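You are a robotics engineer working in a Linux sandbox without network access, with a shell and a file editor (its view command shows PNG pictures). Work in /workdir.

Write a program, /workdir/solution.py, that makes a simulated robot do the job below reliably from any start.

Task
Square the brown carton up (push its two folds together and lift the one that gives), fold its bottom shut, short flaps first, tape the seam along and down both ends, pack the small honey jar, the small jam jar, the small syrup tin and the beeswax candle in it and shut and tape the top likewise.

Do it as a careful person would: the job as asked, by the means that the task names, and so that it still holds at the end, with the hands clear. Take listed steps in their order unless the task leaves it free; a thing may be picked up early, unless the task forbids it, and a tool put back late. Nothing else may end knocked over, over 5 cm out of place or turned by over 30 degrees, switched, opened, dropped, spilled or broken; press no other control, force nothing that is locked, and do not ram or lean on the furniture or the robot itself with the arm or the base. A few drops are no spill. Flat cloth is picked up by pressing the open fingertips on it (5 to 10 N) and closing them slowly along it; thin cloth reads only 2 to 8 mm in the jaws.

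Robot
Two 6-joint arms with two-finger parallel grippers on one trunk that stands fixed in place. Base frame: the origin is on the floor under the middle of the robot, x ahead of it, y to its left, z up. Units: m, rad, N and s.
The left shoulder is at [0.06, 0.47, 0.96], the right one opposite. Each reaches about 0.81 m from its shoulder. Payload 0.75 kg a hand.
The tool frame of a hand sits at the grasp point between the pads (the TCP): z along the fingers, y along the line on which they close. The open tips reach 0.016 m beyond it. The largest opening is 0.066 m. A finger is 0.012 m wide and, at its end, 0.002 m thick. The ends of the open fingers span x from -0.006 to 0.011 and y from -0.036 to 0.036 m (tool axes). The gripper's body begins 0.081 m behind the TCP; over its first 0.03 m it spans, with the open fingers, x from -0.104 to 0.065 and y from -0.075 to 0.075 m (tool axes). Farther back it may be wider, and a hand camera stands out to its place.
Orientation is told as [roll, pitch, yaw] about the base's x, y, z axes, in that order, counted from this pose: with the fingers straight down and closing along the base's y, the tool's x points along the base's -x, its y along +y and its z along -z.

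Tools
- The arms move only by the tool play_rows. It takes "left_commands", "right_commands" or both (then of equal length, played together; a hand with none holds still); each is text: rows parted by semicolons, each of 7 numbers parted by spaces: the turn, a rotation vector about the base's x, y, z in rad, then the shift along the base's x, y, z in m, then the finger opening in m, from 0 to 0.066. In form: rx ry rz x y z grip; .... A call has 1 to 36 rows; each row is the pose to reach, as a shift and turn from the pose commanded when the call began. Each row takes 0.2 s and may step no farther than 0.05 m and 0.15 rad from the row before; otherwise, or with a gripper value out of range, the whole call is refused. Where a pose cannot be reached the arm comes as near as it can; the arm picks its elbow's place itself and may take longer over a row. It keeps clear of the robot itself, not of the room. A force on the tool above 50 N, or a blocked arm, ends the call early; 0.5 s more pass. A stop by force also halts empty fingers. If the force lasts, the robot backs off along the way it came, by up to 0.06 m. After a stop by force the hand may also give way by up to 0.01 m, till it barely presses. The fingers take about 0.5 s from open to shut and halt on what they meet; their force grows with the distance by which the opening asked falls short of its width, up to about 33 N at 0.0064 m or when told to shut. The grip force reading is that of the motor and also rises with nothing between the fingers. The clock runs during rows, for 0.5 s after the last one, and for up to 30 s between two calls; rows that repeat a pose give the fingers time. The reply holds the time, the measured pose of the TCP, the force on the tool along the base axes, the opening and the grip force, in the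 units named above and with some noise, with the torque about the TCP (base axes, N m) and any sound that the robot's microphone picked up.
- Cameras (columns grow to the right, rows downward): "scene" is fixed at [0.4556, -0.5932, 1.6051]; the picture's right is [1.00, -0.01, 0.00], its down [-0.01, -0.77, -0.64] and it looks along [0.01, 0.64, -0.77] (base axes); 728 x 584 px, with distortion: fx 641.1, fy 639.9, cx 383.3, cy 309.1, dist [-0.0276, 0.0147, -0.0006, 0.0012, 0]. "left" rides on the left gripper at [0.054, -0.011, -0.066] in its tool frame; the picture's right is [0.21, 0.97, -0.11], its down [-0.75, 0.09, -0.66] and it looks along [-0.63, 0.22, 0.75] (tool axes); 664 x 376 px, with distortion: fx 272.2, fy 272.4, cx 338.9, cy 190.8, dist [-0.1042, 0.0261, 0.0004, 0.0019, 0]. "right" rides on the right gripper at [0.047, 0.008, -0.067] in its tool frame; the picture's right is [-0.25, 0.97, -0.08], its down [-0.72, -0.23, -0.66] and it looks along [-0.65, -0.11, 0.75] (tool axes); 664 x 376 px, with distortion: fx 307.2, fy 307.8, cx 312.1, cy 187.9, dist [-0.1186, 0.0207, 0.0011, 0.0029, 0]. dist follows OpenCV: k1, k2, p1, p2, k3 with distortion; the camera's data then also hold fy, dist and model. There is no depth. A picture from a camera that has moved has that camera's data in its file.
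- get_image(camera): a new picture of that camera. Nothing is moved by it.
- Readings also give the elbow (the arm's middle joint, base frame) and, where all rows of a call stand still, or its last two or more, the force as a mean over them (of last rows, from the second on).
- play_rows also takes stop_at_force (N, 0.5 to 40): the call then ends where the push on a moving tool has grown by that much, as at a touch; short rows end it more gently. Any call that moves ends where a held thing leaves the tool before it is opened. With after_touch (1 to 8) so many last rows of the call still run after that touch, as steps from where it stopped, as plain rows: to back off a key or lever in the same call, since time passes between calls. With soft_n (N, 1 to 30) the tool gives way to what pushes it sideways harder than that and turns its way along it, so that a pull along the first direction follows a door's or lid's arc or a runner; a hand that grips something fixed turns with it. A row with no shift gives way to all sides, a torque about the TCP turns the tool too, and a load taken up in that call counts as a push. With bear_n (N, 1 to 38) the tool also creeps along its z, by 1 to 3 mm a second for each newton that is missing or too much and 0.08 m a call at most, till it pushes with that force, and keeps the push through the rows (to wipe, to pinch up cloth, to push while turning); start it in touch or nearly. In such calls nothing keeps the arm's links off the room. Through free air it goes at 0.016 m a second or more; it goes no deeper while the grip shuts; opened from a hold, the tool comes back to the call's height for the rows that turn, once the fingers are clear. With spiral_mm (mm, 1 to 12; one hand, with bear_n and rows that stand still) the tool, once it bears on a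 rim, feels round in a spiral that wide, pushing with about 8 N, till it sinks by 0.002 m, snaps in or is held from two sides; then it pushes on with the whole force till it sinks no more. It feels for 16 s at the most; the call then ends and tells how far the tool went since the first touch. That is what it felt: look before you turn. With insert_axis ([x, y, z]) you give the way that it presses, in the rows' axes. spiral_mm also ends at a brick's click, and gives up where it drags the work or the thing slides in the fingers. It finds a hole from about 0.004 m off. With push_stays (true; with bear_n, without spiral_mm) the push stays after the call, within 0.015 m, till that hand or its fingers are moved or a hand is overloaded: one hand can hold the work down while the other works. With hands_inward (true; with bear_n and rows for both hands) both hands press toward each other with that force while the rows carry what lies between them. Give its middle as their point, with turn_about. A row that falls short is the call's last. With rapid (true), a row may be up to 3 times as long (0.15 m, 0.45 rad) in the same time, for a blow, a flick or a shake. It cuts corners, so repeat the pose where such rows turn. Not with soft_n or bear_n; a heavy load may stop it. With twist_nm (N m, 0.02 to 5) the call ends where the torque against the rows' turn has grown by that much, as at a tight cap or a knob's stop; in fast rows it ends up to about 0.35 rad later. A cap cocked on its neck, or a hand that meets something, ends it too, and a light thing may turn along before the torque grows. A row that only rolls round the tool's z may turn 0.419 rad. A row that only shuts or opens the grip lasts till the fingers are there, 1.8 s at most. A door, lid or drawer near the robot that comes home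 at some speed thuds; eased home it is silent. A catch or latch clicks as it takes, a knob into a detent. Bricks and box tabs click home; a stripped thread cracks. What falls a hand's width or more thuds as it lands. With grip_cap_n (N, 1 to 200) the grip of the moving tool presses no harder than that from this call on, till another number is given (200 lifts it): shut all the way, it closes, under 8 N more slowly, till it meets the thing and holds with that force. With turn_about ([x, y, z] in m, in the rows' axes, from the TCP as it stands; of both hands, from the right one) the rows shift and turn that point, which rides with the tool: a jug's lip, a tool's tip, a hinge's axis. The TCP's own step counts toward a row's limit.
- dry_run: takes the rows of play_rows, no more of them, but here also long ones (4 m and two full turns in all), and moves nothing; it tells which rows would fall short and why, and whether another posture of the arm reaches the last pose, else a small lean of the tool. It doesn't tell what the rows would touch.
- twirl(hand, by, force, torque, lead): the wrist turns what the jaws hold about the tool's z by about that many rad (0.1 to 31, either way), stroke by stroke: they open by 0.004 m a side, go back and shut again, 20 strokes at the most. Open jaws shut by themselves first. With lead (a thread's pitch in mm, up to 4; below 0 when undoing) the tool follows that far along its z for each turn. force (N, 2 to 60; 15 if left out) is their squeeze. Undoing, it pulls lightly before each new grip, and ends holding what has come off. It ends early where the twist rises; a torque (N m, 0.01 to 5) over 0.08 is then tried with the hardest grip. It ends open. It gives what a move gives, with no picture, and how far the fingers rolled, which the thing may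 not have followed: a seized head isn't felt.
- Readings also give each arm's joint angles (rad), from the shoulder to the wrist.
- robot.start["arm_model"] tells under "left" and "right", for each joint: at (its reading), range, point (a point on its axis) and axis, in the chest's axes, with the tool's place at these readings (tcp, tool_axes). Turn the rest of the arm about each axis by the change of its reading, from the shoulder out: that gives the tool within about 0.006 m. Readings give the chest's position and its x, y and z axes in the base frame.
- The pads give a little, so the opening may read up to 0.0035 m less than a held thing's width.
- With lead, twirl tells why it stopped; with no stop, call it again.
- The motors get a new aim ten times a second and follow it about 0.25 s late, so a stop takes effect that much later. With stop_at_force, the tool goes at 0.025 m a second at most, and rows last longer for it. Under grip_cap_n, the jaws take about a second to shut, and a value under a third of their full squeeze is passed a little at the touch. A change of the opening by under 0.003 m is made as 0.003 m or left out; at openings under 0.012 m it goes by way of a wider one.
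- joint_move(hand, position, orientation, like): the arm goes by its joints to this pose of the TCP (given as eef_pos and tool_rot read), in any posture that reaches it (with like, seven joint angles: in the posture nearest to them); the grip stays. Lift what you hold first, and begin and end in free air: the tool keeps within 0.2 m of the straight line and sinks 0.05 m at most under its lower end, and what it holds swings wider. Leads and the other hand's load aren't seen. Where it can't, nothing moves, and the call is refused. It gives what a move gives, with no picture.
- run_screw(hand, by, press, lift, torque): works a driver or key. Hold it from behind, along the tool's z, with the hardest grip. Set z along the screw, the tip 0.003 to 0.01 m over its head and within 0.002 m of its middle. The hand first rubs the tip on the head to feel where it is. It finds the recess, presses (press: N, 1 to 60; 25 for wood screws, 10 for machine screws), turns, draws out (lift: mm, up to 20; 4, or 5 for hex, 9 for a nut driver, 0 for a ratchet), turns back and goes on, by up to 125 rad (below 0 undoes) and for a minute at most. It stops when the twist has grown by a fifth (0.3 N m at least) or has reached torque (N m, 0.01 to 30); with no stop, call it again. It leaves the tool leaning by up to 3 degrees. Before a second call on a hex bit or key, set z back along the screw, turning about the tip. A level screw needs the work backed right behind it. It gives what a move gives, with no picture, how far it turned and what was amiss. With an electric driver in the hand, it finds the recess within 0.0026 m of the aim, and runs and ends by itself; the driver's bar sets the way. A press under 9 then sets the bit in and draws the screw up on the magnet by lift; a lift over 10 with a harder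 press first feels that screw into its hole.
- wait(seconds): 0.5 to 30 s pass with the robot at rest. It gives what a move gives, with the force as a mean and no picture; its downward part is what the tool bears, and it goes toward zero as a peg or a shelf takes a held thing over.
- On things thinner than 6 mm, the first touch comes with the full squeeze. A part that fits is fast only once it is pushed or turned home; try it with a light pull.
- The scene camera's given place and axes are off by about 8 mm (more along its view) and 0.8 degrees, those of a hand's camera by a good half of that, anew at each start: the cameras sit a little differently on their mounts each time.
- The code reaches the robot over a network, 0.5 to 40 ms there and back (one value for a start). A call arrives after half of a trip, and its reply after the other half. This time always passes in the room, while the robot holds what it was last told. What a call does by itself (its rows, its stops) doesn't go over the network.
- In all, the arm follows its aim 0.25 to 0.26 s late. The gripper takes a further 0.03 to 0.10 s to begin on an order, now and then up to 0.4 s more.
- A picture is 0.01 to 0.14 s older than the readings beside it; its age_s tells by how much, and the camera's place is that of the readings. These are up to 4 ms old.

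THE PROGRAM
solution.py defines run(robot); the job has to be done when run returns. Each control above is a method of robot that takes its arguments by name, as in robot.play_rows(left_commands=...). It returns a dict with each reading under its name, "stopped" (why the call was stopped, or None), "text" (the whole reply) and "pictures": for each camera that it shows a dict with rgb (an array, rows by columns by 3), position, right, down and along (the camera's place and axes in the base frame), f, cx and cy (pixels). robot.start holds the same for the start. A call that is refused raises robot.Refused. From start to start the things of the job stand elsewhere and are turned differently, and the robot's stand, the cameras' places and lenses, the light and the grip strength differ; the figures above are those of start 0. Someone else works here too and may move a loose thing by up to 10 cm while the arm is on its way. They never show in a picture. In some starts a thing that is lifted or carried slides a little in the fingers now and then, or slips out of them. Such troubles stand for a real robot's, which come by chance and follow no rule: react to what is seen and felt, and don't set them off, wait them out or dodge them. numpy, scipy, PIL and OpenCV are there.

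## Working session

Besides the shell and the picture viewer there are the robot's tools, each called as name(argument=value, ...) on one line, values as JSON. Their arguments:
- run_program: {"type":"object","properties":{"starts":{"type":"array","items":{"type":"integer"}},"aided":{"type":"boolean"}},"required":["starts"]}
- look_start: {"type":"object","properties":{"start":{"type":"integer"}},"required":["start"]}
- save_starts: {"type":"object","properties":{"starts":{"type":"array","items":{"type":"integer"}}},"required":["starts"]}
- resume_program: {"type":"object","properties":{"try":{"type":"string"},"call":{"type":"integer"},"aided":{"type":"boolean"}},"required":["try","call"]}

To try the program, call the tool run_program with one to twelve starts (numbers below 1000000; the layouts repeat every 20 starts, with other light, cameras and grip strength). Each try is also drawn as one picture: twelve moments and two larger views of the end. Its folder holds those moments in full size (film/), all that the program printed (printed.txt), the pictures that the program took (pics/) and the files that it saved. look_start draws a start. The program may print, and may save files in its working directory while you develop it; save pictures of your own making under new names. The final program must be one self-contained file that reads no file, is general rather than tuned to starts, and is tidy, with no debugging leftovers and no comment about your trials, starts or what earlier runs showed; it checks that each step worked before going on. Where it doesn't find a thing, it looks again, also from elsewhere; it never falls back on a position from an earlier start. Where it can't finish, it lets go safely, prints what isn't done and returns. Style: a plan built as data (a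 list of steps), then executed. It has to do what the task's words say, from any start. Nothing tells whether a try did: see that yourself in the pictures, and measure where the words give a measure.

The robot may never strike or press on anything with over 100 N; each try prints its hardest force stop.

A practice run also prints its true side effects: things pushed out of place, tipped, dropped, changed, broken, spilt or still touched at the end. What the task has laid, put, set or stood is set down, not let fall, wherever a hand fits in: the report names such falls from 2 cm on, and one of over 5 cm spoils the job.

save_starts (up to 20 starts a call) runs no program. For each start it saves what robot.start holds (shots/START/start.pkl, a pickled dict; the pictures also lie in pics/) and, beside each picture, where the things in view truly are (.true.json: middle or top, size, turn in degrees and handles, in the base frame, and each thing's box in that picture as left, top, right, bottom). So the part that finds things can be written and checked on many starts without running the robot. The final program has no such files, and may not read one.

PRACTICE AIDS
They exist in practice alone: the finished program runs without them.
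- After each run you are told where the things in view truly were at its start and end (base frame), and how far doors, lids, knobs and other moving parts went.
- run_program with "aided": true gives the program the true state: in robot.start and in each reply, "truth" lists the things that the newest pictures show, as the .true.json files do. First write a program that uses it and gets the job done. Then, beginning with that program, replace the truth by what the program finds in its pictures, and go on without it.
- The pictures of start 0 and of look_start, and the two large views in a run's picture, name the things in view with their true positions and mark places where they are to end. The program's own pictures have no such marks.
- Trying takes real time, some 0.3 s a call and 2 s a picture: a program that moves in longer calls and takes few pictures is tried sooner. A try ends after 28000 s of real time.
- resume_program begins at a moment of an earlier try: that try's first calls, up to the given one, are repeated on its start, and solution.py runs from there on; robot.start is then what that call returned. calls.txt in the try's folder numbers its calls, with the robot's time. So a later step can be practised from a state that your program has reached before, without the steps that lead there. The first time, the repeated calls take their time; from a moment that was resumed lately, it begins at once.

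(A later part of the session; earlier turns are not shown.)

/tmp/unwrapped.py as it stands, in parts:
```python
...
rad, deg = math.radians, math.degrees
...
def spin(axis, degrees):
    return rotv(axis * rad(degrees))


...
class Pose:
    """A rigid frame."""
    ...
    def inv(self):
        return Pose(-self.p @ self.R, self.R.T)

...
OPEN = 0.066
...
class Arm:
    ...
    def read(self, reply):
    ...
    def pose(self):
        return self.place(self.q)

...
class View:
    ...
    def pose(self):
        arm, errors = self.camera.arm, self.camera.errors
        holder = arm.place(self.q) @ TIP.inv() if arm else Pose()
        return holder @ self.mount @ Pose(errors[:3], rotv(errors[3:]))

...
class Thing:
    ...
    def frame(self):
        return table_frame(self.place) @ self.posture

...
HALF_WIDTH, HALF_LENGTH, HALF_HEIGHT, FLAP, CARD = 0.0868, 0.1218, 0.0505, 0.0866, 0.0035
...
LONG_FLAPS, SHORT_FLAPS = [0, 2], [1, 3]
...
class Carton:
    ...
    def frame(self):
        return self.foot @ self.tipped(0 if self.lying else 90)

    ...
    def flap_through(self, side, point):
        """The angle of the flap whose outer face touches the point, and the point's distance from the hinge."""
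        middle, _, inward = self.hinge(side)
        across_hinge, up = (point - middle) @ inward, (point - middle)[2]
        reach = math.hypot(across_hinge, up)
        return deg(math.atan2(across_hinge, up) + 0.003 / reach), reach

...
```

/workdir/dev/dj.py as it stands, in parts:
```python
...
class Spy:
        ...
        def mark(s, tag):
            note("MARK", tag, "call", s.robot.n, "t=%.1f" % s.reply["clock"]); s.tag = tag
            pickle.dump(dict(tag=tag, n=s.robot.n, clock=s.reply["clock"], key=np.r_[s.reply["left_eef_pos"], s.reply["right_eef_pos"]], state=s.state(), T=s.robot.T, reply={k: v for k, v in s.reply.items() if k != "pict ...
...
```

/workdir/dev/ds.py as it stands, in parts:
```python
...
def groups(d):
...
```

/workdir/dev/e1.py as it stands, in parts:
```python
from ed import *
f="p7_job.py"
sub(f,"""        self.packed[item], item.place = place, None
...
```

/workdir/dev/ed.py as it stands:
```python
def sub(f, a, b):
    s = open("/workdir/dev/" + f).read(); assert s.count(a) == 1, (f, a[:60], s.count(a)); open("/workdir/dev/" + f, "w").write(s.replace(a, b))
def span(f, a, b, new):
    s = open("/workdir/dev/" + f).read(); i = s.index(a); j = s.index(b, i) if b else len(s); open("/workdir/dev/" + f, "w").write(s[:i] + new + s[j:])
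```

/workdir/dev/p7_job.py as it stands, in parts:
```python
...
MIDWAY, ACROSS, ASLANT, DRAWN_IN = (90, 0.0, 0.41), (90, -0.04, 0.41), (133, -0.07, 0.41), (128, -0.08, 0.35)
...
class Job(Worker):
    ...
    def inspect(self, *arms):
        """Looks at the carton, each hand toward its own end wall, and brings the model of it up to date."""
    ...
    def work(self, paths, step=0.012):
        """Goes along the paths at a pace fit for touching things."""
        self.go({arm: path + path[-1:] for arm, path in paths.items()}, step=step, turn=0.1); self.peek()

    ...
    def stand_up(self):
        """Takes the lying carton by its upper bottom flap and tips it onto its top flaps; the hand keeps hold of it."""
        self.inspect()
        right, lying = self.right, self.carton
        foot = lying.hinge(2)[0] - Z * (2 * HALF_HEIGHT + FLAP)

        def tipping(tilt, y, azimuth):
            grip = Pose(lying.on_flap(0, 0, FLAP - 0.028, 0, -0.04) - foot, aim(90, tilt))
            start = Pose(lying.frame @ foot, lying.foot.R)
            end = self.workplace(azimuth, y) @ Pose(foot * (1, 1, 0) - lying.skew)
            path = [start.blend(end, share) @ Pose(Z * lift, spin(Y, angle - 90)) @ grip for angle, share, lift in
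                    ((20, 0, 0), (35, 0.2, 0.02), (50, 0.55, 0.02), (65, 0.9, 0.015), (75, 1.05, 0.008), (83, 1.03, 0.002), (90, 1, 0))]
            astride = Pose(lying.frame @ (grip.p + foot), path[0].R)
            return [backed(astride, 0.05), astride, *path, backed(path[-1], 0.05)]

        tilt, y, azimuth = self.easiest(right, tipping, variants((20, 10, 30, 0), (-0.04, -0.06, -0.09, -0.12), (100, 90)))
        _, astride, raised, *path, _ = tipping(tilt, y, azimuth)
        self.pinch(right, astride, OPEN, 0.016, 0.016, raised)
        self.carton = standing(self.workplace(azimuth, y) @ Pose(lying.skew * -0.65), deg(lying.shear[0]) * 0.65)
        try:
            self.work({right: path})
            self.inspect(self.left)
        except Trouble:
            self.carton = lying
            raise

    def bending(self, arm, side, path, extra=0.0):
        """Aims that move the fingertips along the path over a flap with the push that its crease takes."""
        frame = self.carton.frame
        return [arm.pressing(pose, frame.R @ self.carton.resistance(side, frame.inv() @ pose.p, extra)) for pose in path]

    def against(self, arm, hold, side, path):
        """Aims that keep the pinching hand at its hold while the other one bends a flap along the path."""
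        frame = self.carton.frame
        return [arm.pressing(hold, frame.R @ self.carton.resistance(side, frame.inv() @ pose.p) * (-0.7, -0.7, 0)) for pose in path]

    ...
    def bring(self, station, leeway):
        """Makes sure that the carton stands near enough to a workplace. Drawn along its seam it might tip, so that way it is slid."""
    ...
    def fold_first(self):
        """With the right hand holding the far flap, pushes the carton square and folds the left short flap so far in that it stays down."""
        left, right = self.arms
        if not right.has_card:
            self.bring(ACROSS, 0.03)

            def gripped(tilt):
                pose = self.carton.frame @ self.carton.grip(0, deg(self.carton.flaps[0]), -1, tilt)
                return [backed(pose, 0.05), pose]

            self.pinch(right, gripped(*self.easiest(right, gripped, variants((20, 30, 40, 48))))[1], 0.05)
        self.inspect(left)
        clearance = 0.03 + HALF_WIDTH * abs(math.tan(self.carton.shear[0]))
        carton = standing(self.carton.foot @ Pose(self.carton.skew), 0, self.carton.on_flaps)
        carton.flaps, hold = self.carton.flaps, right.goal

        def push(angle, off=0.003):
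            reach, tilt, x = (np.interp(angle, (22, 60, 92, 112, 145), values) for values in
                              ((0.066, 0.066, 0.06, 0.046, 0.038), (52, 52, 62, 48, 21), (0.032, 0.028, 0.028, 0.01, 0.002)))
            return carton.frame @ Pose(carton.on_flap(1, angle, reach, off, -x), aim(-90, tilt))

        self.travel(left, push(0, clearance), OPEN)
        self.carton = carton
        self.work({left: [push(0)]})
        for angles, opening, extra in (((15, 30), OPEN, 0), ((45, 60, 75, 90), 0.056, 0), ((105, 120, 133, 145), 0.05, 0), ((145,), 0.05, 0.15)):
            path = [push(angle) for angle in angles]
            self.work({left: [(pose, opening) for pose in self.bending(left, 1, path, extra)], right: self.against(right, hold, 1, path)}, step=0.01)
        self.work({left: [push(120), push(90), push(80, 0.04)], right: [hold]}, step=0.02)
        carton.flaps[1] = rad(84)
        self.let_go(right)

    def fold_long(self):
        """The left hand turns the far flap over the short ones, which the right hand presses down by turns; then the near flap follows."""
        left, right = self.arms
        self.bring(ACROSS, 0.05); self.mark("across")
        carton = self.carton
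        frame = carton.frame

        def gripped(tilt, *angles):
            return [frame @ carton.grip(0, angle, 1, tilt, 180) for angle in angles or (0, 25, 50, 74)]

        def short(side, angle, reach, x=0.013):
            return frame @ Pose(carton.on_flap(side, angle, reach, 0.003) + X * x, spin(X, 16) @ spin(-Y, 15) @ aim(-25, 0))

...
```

run_program(starts=[937], aided=true)

```text
start 937: the program ran to its end; ended at 196 s after 118 calls; force stops 0; side effects: none; picture: runs/129_start937/film.png
truly, at the start (base frame, m): brown carton middle [0.462, -0.03, 0.736], turned -112.0 degrees; small honey jar middle [0.543, 0.199, 0.768], turned -14.0 degrees; brown carton inside top [0.42, -0.013, 0.823], turned -112.0 degrees; small jam jar middle [0.362, -0.368, 0.765], turned 153.0 degrees; small syrup tin middle [0.6, -0.336, 0.77], turned 118.0 degrees; beeswax candle middle [0.634, 0.213, 0.762], turned -167.0 degrees; brown carton back bottom flap middle [0.311, -0.152, 0.746], turned to 0.0 degrees (shut 90.0, open 0.0); brown carton back wall middle [0.398, -0.188, 0.746], turned to 178.0 degrees (shut 90.0, open 0.0); brown carton front bottom flap middle [0.375, 0.005, 0.736], turned to 0.0 degrees (shut 90.0, open 0.0); brown carton back top flap middle [0.485, -0.223, 0.746], turned to 0.0 degrees (shut 90.0, open 0.0); brown carton left bottom flap middle [0.392, 0.036, 0.743], turned to 0.0 degrees (shut 90.0, open 0.0); brown carton left wall middle [0.475, 0.002, 0.743], turned to 2.0 degrees (shut 90.0, open 0.0); brown carton front top flap middle [0.549, -0.066, 0.736], turned to 0.0 degrees (shut 90.0, open 0.0); brown carton left top flap middle [0.558, -0.032, 0.743], turned to 0.0 degrees (shut 90.0, open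 0.0)
truly, at the end (base frame, m): brown carton middle [0.32, -0.073, 0.871], turned -94.0 degrees; small honey jar middle [0.584, 0.307, 0.768], turned -14.0 degrees; brown carton inside top [0.406, -0.079, 0.915], turned -94.0 degrees; small jam jar middle [0.334, -0.455, 0.765], turned 154.0 degrees; small syrup tin middle [0.6, -0.336, 0.77], turned 118.0 degrees; beeswax candle middle [0.634, 0.213, 0.762], turned -167.0 degrees; brown carton right bottom flap middle [0.397, -0.204, 0.961], turned to 0.0 degrees (shut 90.0, open 0.0); brown carton front bottom flap middle [0.318, -0.073, 0.964], turned to -2.2 degrees (shut 90.0, open 0.0); brown carton left bottom flap middle [0.41, -0.003, 0.925], turned to 79.2 degrees (shut 90.0, open 0.0); brown carton left wall middle [0.415, 0.039, 0.871], turned to 87.4 degrees (shut 90.0, open 0.0); brown carton right wall middle [0.398, -0.204, 0.871], turned to 87.4 degrees (shut 90.0, open 0.0); brown carton back bottom flap middle [0.491, -0.092, 0.964], turned to 1.1 degrees (shut 90.0, open 0.0); brown carton left top flap middle [0.415, 0.039, 0.781], turned to 0.0 degrees (shut 90.0, open 0.0); brown carton right top flap middle [0.397, -0.204, 0.781], turned to 0.0 degrees (shut 90.0, open 0.0); brown carton back wall middle [0.492, -0.092, 0.871], turned to 92.6 degrees (shut 90.0, open 0.0); brown carton front top flap middle [0.321, -0.073, 0.777], turned to 2.0 degrees (shut 90.0, open 0.0)
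truly, parts that move: brown carton back bottom flap turns from 90 (shut) to 0 (open) degrees: 0 at the start, -1.8 to 1.1 on the way, 1.1 at the end; brown carton back wall turns from 90 (shut) to 0 (open) degrees: 178 at the start, 83.4 to 178 on the way, 92.6 at the end; brown carton front bottom flap turns from 90 (shut) to 0 (open) degrees: 0 at the start, -5.5 to 0 on the way, -2.2 at the end; brown carton back top flap turns from 90 (shut) to 0 (open) degrees: 0 at the start, -5.6 to 0 on the way, -0.9 at the end; brown carton left bottom flap turns from 90 (shut) to 0 (open) degrees: 0 at the start, 0 to 79.3 on the way, 79.2 at the end; brown carton left wall turns from 90 (shut) to 0 (open) degrees: 2 at the start, 2 to 96.6 on the way, 87.4 at the end; brown carton front top flap turns from 90 (shut) to 0 (open) degrees: 0 at the start, 0 to 6.8 on the way, 2 at the end; brown carton left top flap turns from 90 (shut) to 0 (open) degrees: 0 at the start, 0 to 0 on the way, 0 at the end
reached fold_first
```

View /workdir/my/b.png

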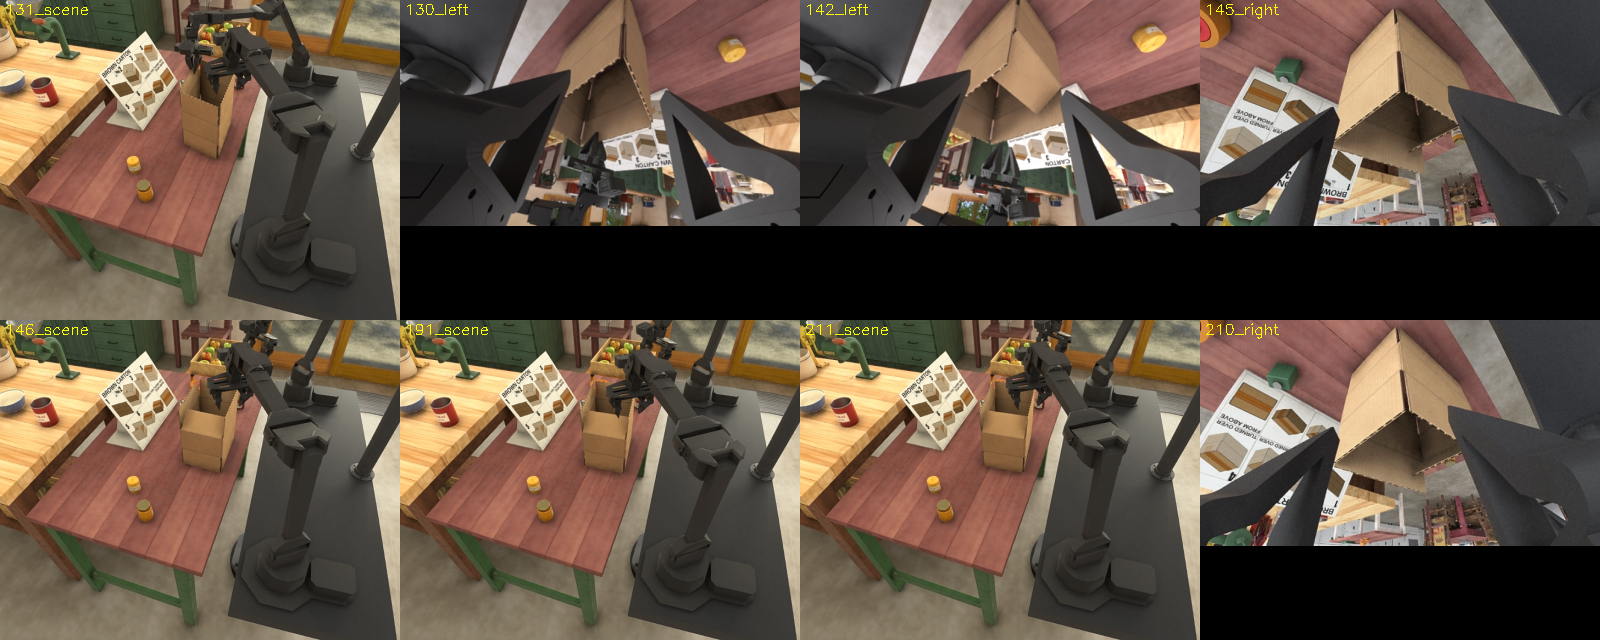

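```bash
cd /workdir/dev; cp old/final_c.py ../solution.py; sed -n '/MARK stand_up/,$p' ../runs/129_start937/notes.txt | cut -c1-200; echo; sed -n '/MARK stand_up/,/MARK fold_first/p' ../runs/127_start914/notes.txt | cut -c1-160; sed -n 131,142p ../runs/128_start937/calls.txt | tr '\n' ';'
```

```text
MARK stand_up call 105 t=172.2
fold_first:1886 L(36,128,112) e(4,3,-1) F(-9,10,0) R(90,-45,107) e(0,-1,-2) F(-15,-11,-6) lb=10 lw=78
    (-3,-15,0) yaw-1 sh0/-11
fold_first:1889 L(38,96,107) e(9,7,3) F(-9,15,2) R(93,-43,107) e(4,-3,-3) F(5,-1,5) fb=-2 lb=33 lw=83
    (-5,-11,0) yaw-0 sh0/-6
fold_first:1889 L(38,65,70) e(12,2,29) F(4,2,17) R(92,-43,106) e(2,1,-3) F(6,5,3) fb=-5 ft=3 lb=74 lw=86
    (-7,-11,0) yaw3 sh0/-3
fold_first:1889 L(13,94,59) e(8,-13,51) F(-6,6,22) R(89,-42,106) e(-5,8,-2) F(8,12,10) kt=-5 fb=-5 ft=6 lb=75 lw=86
    (-2,-11,0) yaw3 sh0/-3
fold_first:1889 L(12,94,59) e(6,-20,57) F(4,-8,31) R(88,-42,106) e(-5,8,-3) F(7,11,10) kb=-2 kt=-6 fb=-6 ft=7 lb=76 lw=86
    (-1,-11,0) yaw3 sh0/-3
fold_first:1890 L(29,67,93) e(1,-1,-4) F(0,0,-6) R(93,-43,106) e(2,1,-3) F(-11,-7,-4) fb=-3 ft=2 lb=79 lw=87
    (-8,-11,0) yaw4 sh0/-3
easiest look 0 0
easiest look 0 0
fit 0.77
track moved19 (-1,-1,0) yaw0 sh-3/-2 fl(1,79,-3,0)/(1,79,-2,0)
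MARK fold_first call 118 t=195.6

MARK stand_up call 93 t=155.0
fold_first:1886 L(32,126,113) e(0,1,0) F(-9,7,0) R(86,-41,108) e(0,-1,-1) F(-16,-12,-5) 
fold_first:1889 L(34,96,105) e(5,6,2) F(-8,10,1) R(87,-40,108) e(3,-4,-2) F(-7,-9,-1) 
fold_first:1889 L(27,61,46) e(0,-3,5) F(1,-2,7) R(89,-43,106) e(3,-3,-3) F(-2,-3,5) 
fold_first:1889 L(-1,93,24) e(-4,-14,15) F(-7,-2,7) R(86,-41,106) e(-3,6,-1) F(5,8,8) 
fold_first:1889 L(0,101,16) e(-5,-13,13) F(1,-9,11) R(85,-39,106) e(-5,8,-1) F(12,15,11) 
fold_first:1890 L(30,67,94) e(2,-1,-3) F(-1,0,-5) R(86,-39,106) e(0,2,-3) F(-11,-8,-3) 
easiest look 0 0
easiest look 0 0
fit 0.68
track moved6 (-1,5,0) yaw-1 sh-2/0 fl(-2,84,0,0)/(-1,84,2,0)
MARK fold_first call 106 t=186.4
131 214.1 s play_rows;132 216.2 s play_rows;133 218.9 s play_rows;134 218.9 s get_image;135 221.3 s play_rows;136 221.3 s get_image;137 221.3 s get_image;138 225.7 s play_rows;139 228.8 s play_rows;140 230.1 s play_rows;141 232.8 s play_rows;142 234.2 s play_rows;
```

```bash
cd /workdir/dev; cat > /tmp/i.py <<'EOF'
import glob,re,math,numpy as np
R=[]
for f in sorted(glob.glob("/workdir/runs/1[0-2]*_start*/notes.txt")):
    L=[tuple(map(int,m.groups())) for m in re.finditer(r"(?m)^fold_first:\d+ L\((-?\d+),(-?\d+),(-?\d+)\)",open(f).read())]
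    for i in range(0,len(L)-5,6):
        a=[math.degrees(math.atan2(121.8-y,z-46.7)+3/math.hypot(121.8-y,z-46.7)) for x,y,z in L[i:i+6]]
        R.append((round(a[2]),round(a[3]),round(a[4]),i//6,f.split("/")[3]))
for k in (0,1):
    S=[r for r in R if (r[3]>0)==k]
    print(len(S),np.percentile([r[:3] for r in S],[5,50,95],axis=0).T.tolist())
    print(sorted(S)[:5]); print(sorted(S,key=lambda r:r[2])[:5])
EOF
python3 /tmp/i.py
```

```text
79 [[92.0, 93.0, 95.0], [121.8, 134.0, 144.0], [129.8, 143.0, 153.0]]
[(70, 72, 72, 0, '129_start937'), (83, 136, 138, 0, '104_start513'), (92, 107, 124, 0, '104_start516'), (92, 124, 133, 0, '107_start615'), (92, 124, 136, 0, '107_start710')]
[(70, 72, 72, 0, '129_start937'), (92, 107, 124, 0, '104_start516'), (93, 120, 126, 0, '118_start824'), (93, 122, 128, 0, '115_start814'), (93, 125, 130, 0, '106_start618')]
70 [[92.0, 94.0, 95.0], [134.45, 138.0, 145.0], [135.45, 141.0, 147.0]]
[(91, 139, 141, 1, '123_start870'), (92, 135, 136, 1, '115_start816'), (92, 136, 136, 1, '104_start503'), (92, 136, 142, 1, '123_start843'), (92, 137, 139, 1, '104_start516')]
[(93, 133, 134, 1, '104_start515'), (93, 134, 135, 1, '115_start814'), (94, 135, 135, 1, '118_start815'), (95, 134, 135, 1, '123_start869'), (92, 136, 136, 1, '104_start503')]
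```

```bash
cd /workdir/dev; cat > /tmp/ed4.py <<'EOF'
from ed import *
sub("p7_job.py","""        for angles, opening, extra in (((15, 30), OPEN, 0), ((45, 60, 75, 90), 0.056, 0), ((105, 120, 133, 145), 0.05, 0), ((145,), 0.05, 0.15)):
            path = [push(angle) for angle in angles]
            self.work({left: [(pose, opening) for pose in self.bending(left, 1, path, extra)], right: self.against(right, hold, 1, path)}, step=0.01)
""","""        for angles, least, opening, extra in (((15, 30), 0, OPEN, 0), ((45, 60, 75, 90), 85, 0.056, 0),
                                              ((105, 120, 133, 145), 105, 0.05, 0), ((145,), 0, 0.05, 0.15)):
            path = [push(angle) for angle in angles]
            self.work({left: [(pose, opening) for pose in self.bending(left, 1, path, extra)], right: self.against(right, hold, 1, path)}, step=0.01)
            while squarer and carton.flap_through(1, carton.frame.inv() @ left.pose.p)[0] < least:
                hold = squarer.pop(0)
                self.work({right: self.against(right, hold, 1, path[-1:])})
""")
sub("p7_job.py","""        carton.flaps, hold = self.carton.flaps, right.goal
""","""        carton.flaps, hold = self.carton.flaps, right.goal
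        corner = carton.frame @ Pose((HALF_WIDTH, HALF_LENGTH, 0))
        squarer = [corner @ Pose(R=spin(Z, math.copysign(turn, self.carton.shear[0]))) @ corner.inv() @ hold for turn in (2, 4, 6, 8, 10)]
""")
sub("p7_job.py",'''folds the left short flap so far in that it stays down."""''','''folds the left short flap so far in that it stays down.

        A flap that jams shows that the carton is not square yet; then the right hand turns the far wall till it is free.
        """''')
EOF
PYTHONPATH=. python3 /tmp/ed4.py; ./mkd fold_long
```

```text
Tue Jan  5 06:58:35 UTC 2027
```

resume_program(try="129_start937", call=105, aided=true)

```text
start 937: the program ran to its end; ended at 259 s after 40 calls; force stops 0; side effects: none; picture: runs/130_start937/film.png
truly, at the start (base frame, m): brown carton middle [0.462, -0.03, 0.736], turned -112.0 degrees; small honey jar middle [0.543, 0.199, 0.768], turned -14.0 degrees; brown carton inside top [0.42, -0.013, 0.823], turned -112.0 degrees; small jam jar middle [0.362, -0.368, 0.765], turned 153.0 degrees; small syrup tin middle [0.6, -0.336, 0.77], turned 118.0 degrees; beeswax candle middle [0.634, 0.213, 0.762], turned -167.0 degrees; brown carton back bottom flap middle [0.311, -0.152, 0.746], turned to 0.0 degrees (shut 90.0, open 0.0); brown carton back wall middle [0.398, -0.188, 0.746], turned to 178.0 degrees (shut 90.0, open 0.0); brown carton front bottom flap middle [0.375, 0.005, 0.736], turned to 0.0 degrees (shut 90.0, open 0.0); brown carton back top flap middle [0.485, -0.223, 0.746], turned to 0.0 degrees (shut 90.0, open 0.0); brown carton left bottom flap middle [0.392, 0.036, 0.743], turned to 0.0 degrees (shut 90.0, open 0.0); brown carton left wall middle [0.475, 0.002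, 0.743], turned to 2.0 degrees (shut 90.0, open 0.0); brown carton front top flap middle [0.549, -0.066, 0.736], turned to 0.0 degrees (shut 90.0, open 0.0); brown carton left top flap middle [0.558, -0.032, 0.743], turned to 0.0 degrees (shut 90.0, open 0.0)
truly, at the end (base frame, m): brown carton middle [0.324, -0.079, 0.871], turned -91.0 degrees; small honey jar middle [0.584, 0.307, 0.768], turned -14.0 degrees; small jam jar middle [0.334, -0.455, 0.765], turned 154.0 degrees; small syrup tin middle [0.6, -0.336, 0.77], turned 118.0 degrees; beeswax candle middle [0.634, 0.213, 0.762], turned -167.0 degrees; brown carton front bottom flap middle [0.355, -0.079, 0.951], turned to 45.6 degrees (shut 90.0, open 0.0); brown carton left bottom flap middle [0.411, -0.004, 0.918], turned to 88.7 degrees (shut 90.0, open 0.0); brown carton right bottom flap middle [0.411, -0.162, 0.918], turned to 88.8 degrees (shut 90.0, open 0.0); brown carton left wall middle [0.413, 0.039, 0.871], turned to 87.9 degrees (shut 90.0, open 0.0); brown carton right wall middle [0.409, -0.205, 0.871], turned to 87.9 degrees (shut 90.0, open 0.0); brown carton back bottom flap middle [0.463, -0.087, 0.947], turned to 52.8 degrees (shut 90.0, open 0.0); brown carton left top flap middle [0.413, 0.039, 0.781], turned to 0.0 degrees (shut 90.0, open 0.0); brown carton right top flap middle [0.409, -0.205, 0.781], turned to 0.0 degrees (shut 90.0, open 0.0); brown carton back wall middle [0.498, -0.087, 0.871], turned to 92.1 degrees (shut 90.0, open 0.0); brown carton front top flap middle [0.326, -0.079, 0.777], turned to 2.7 degrees (shut 90.0, open 0.0); brown carton back top flap middle [0.497, -0.087, 0.777], turned to 1.5 degrees (shut 90.0, open 0.0)
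truly, parts that move: brown carton back bottom flap turns from 90 (shut) to 0 (open) degrees: 0 at the start, -0.8 to 90.3 on the way, 52.8 at the end; brown carton back wall turns from 90 (shut) to 0 (open) degrees: 178 at the start, 83.4 to 178 on the way, 92.1 at the end; brown carton front bottom flap turns from 90 (shut) to 0 (open) degrees: 0 at the start, -0.8 to 90.3 on the way, 45.6 at the end; brown carton back top flap turns from 90 (shut) to 0 (open) degrees: 0 at the start, -0.5 to 1.5 on the way, 1.5 at the end; brown carton left bottom flap turns from 90 (shut) to 0 (open) degrees: 0 at the start, 0 to 143.1 on the way, 88.7 at the end; brown carton left wall turns from 90 (shut) to 0 (open) degrees: 2 at the start, 2 to 96.6 on the way, 87.9 at the end; brown carton front top flap turns from 90 (shut) to 0 (open) degrees: 0 at the start, 0 to 6.2 on the way, 2.7 at the end; brown carton left top flap turns from 90 (shut) to 0 (open) degrees: 0 at the start, 0 to 0 on the way, 0 at the end
resumed 129_start937 stand_up 0.0004
reached fold_long
```

```bash
cd /workdir/runs; grep -vE "^easiest|^fit" 130_*/notes.txt | sed -n '1,/MARK across/p' | cut -c1-170; grep -E "TROUBLE|track" 130_*/notes.txt | tail -3
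```

```text
track moved0 (-1,-1,0) yaw0 sh-18/-18 fl(0,1,-1,-1)/(0,0,0,0)
fold_first:1891 L(35,128,112) e(3,3,-1) F(-9,10,0) R(90,-45,107) e(0,-1,-2) F(-15,-11,-6) lb=10 lw=78
    (-3,-14,0) yaw-1 sh0/-11
fold_first:1895 L(34,94,104) e(5,5,1) F(-10,13,1) R(92,-44,106) e(3,-5,-3) F(-12,-13,-5) lb=28 lw=89
    (-3,-1,0) yaw-1 sh0/-1
fold_first:1895 L(30,64,48) e(3,0,7) F(2,-2,6) R(92,-44,106) e(2,0,-3) F(0,0,2) lb=95 lw=90
    (-4,0,0) yaw-0 sh0/-0
fold_first:1895 L(-1,96,18) e(-5,-11,10) F(-9,3,4) R(91,-44,106) e(-2,7,-2) F(13,13,12) lb=143 lw=86
    (-4,-6,0) yaw-0 sh0/-4
fold_first:1895 L(-4,97,17) e(-10,-18,15) F(5,-20,13) R(91,-43,106) e(-2,7,-2) F(14,14,11) lb=143 lw=86
    (-4,-6,0) yaw-0 sh0/-4
fold_first:1899 L(28,67,94) e(0,0,-2) F(-2,0,-6) R(91,-44,106) e(1,0,-3) F(-6,-6,-1) lb=142 lw=86
    (-5,-6,0) yaw0 sh0/-4
track moved5 (-1,-2,0) yaw-0 sh-3/-4 fl(1,79,-2,2)/(0,142,-1,0)
MARK fold_first call 16 t=196.7
MARK across call 16 t=196.7
track moved0 (-1,-1,0) yaw0 sh-18/-18 fl(0,1,-1,-1)/(0,0,0,0)
track moved5 (-1,-2,0) yaw-0 sh-3/-4 fl(1,79,-2,2)/(0,142,-1,0)
track moved13 (0,-1,0) yaw1 sh-2/-2 fl(53,88,43,88)/(53,89,46,89)
```

```bash
cd /workdir/dev; ./mkd fold_long; sed -i 's/(((15, 30), 0, OPEN, 0)/(((15, 30), 0, 0.045, 0)/' ../solution.py; grep -c "0, 0.045, 0)" ../solution.py
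```

```text
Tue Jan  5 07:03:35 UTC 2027
1
```

resume_program(try="129_start937", call=105, aided=true)

```text
start 937: the program ran to its end; ended at 261 s after 42 calls; force stops 0; side effects: none; picture: runs/131_start937/film.png
truly, at the start (base frame, m): brown carton middle [0.462, -0.03, 0.736], turned -112.0 degrees; small honey jar middle [0.543, 0.199, 0.768], turned -14.0 degrees; brown carton inside top [0.42, -0.013, 0.823], turned -112.0 degrees; small jam jar middle [0.362, -0.368, 0.765], turned 153.0 degrees; small syrup tin middle [0.6, -0.336, 0.77], turned 118.0 degrees; beeswax candle middle [0.634, 0.213, 0.762], turned -167.0 degrees; brown carton back bottom flap middle [0.311, -0.152, 0.746], turned to 0.0 degrees (shut 90.0, open 0.0); brown carton back wall middle [0.398, -0.188, 0.746], turned to 178.0 degrees (shut 90.0, open 0.0); brown carton front bottom flap middle [0.375, 0.005, 0.736], turned to 0.0 degrees (shut 90.0, open 0.0); brown carton back top flap middle [0.485, -0.223, 0.746], turned to 0.0 degrees (shut 90.0, open 0.0); brown carton left bottom flap middle [0.392, 0.036, 0.743], turned to 0.0 degrees (shut 90.0, open 0.0); brown carton left wall middle [0.475, 0.002, 0.743], turned to 2.0 degrees (shut 90.0, open 0.0); brown carton front top flap middle [0.549, -0.066, 0.736], turned to 0.0 degrees (shut 90.0, open 0.0); brown carton left top flap middle [0.558, -0.032, 0.743], turned to 0.0 degrees (shut 90.0, open 0.0)
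truly, at the end (base frame, m): brown carton middle [0.31, -0.076, 0.871], turned -93.0 degrees; small honey jar middle [0.584, 0.307, 0.768], turned -14.0 degrees; small jam jar middle [0.334, -0.455, 0.765], turned 154.0 degrees; small syrup tin middle [0.6, -0.336, 0.77], turned 118.0 degrees; beeswax candle middle [0.634, 0.213, 0.762], turned -167.0 degrees; brown carton front bottom flap middle [0.34, -0.078, 0.951], turned to 45.7 degrees (shut 90.0, open 0.0); brown carton left bottom flap middle [0.399, -0.006, 0.918], turned to 88.7 degrees (shut 90.0, open 0.0); brown carton right bottom flap middle [0.393, -0.163, 0.918], turned to 88.9 degrees (shut 90.0, open 0.0); brown carton left wall middle [0.404, 0.037, 0.871], turned to 87.9 degrees (shut 90.0, open 0.0); brown carton right wall middle [0.389, -0.206, 0.871], turned to 87.9 degrees (shut 90.0, open 0.0); brown carton back bottom flap middle [0.448, -0.091, 0.947], turned to 52.9 degrees (shut 90.0, open 0.0); brown carton left top flap middle [0.404, 0.037, 0.781], turned to 0.0 degrees (shut 90.0, open 0.0); brown carton right top flap middle [0.388, -0.206, 0.781], turned to 0.0 degrees (shut 90.0, open 0.0); brown carton back wall middle [0.482, -0.093, 0.871], turned to 92.1 degrees (shut 90.0, open 0.0); brown carton front top flap middle [0.311, -0.077, 0.777], turned to 2.5 degrees (shut 90.0, open 0.0); brown carton back top flap middle [0.482, -0.093, 0.777], turned to 0.0 degrees (shut 90.0, open 0.0)
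truly, parts that move: brown carton back bottom flap turns from 90 (shut) to 0 (open) degrees: 0 at the start, -0.6 to 90.3 on the way, 52.9 at the end; brown carton back wall turns from 90 (shut) to 0 (open) degrees: 178 at the start, 89.8 to 178 on the way, 92.1 at the end; brown carton front bottom flap turns from 90 (shut) to 0 (open) degrees: 0 at the start, -4.4 to 90.3 on the way, 45.7 at the end; brown carton back top flap turns from 90 (shut) to 0 (open) degrees: 0 at the start, -2.3 to 0.7 on the way, 0 at the end; brown carton left bottom flap turns from 90 (shut) to 0 (open) degrees: 0 at the start, 0 to 149 on the way, 88.7 at the end; brown carton left wall turns from 90 (shut) to 0 (open) degrees: 2 at the start, 2 to 90.2 on the way, 87.9 at the end; brown carton front top flap turns from 90 (shut) to 0 (open) degrees: 0 at the start, 0 to 4.3 on the way, 2.5 at the end; brown carton left top flap turns from 90 (shut) to 0 (open) degrees: 0 at the start, 0 to 0 on the way, 0 at the end
resumed 129_start937 stand_up 0.0004
reached fold_long
```

```bash
cd /workdir/runs; grep -vE "^easiest|^fit" 131_*/notes.txt | sed -n '1,/MARK across/p' | cut -c1-170; grep -E "TROUBLE|track" 131_*/notes.txt | tail -2
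```

```text
track moved1 (-1,-1,0) yaw-0 sh-18/-18 fl(1,1,-1,0)/(0,0,0,0)
fold_first:1891 L(35,128,112) e(3,3,-1) F(-9,10,0) R(90,-45,107) e(0,-1,-2) F(-15,-11,-6) lb=10 lw=78
    (-3,-15,0) yaw-1 sh0/-11
fold_first:1895 L(34,94,105) e(6,5,2) F(-9,13,1) R(91,-44,106) e(3,-5,-4) F(-12,-13,-5) fb=-2 lb=32 lw=83
    (-2,-9,0) yaw-1 sh0/-7
fold_first:1895 L(36,64,72) e(9,1,31) F(-1,7,20) R(92,-44,106) e(2,-1,-3) F(-4,-2,-2) fb=-4 lb=72 lw=86
    (-4,-5,0) yaw0 sh0/-3
fold_first:1898 L(32,62,65) e(5,-1,24) F(-1,2,15) R(88,-44,105) e(3,-1,-4) F(23,14,4) kt=-2 fb=-3 ft=3 lb=78 lw=87
    (-1,-5,0) yaw1 sh0/-3
fold_first:1898 L(29,64,47) e(2,0,6) F(2,-1,6) R(80,-45,106) e(1,-2,-3) F(18,12,3) kt=-2 ft=3 lb=96 lw=90
    (4,-5,0) yaw4 sh0/-0
fold_first:1895 L(0,97,16) e(-4,-10,7) F(-7,2,0) R(77,-46,106) e(-4,3,-3) F(4,8,-2) kt=-2 ft=4 lb=148 lw=90
    (7,-4,0) yaw4 sh0/-0
fold_first:1895 L(0,98,15) e(-6,-17,13) F(8,-21,14) R(77,-46,106) e(-5,4,-2) F(5,9,-2) kt=-2 ft=4 lb=149 lw=90
    (7,-4,0) yaw4 sh0/-0
fold_first:1899 L(28,67,93) e(0,0,-4) F(-2,-1,-6) R(78,-44,107) e(-1,-1,-2) F(0,-1,-4) ft=4 lb=81 lw=90
    (6,-5,0) yaw4 sh0/0
track moved12 (0,-1,0) yaw1 sh-1/-1 fl(0,81,-3,0)/(0,81,-1,0)
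MARK fold_first call 18 t=198.5
MARK across call 18 t=198.5
track moved12 (0,-1,0) yaw1 sh-1/-1 fl(0,81,-3,0)/(0,81,-1,0)
track moved6 (-1,-1,0) yaw1 sh-2/-2 fl(53,88,44,88)/(53,89,46,89)
```

```bash
cd /workdir/dev; cat > /tmp/ed5.py <<'EOF'
from ed import *
sub("p7_job.py","""        self.bring(ACROSS, 0.05); self.mark("across")
""","""        self.inspect()
        if self.carton.flaps[1] < rad(62) and self.carton.flaps[LONG_FLAPS].max() < rad(10):
            self.fold_first()
        self.bring(ACROSS, 0.05); self.mark("across")
""")
EOF
PYTHONPATH=. python3 /tmp/ed5.py; grep -c "rad(62)" p7_job.py; ./mkd
```

```text
1
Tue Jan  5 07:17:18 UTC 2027
```

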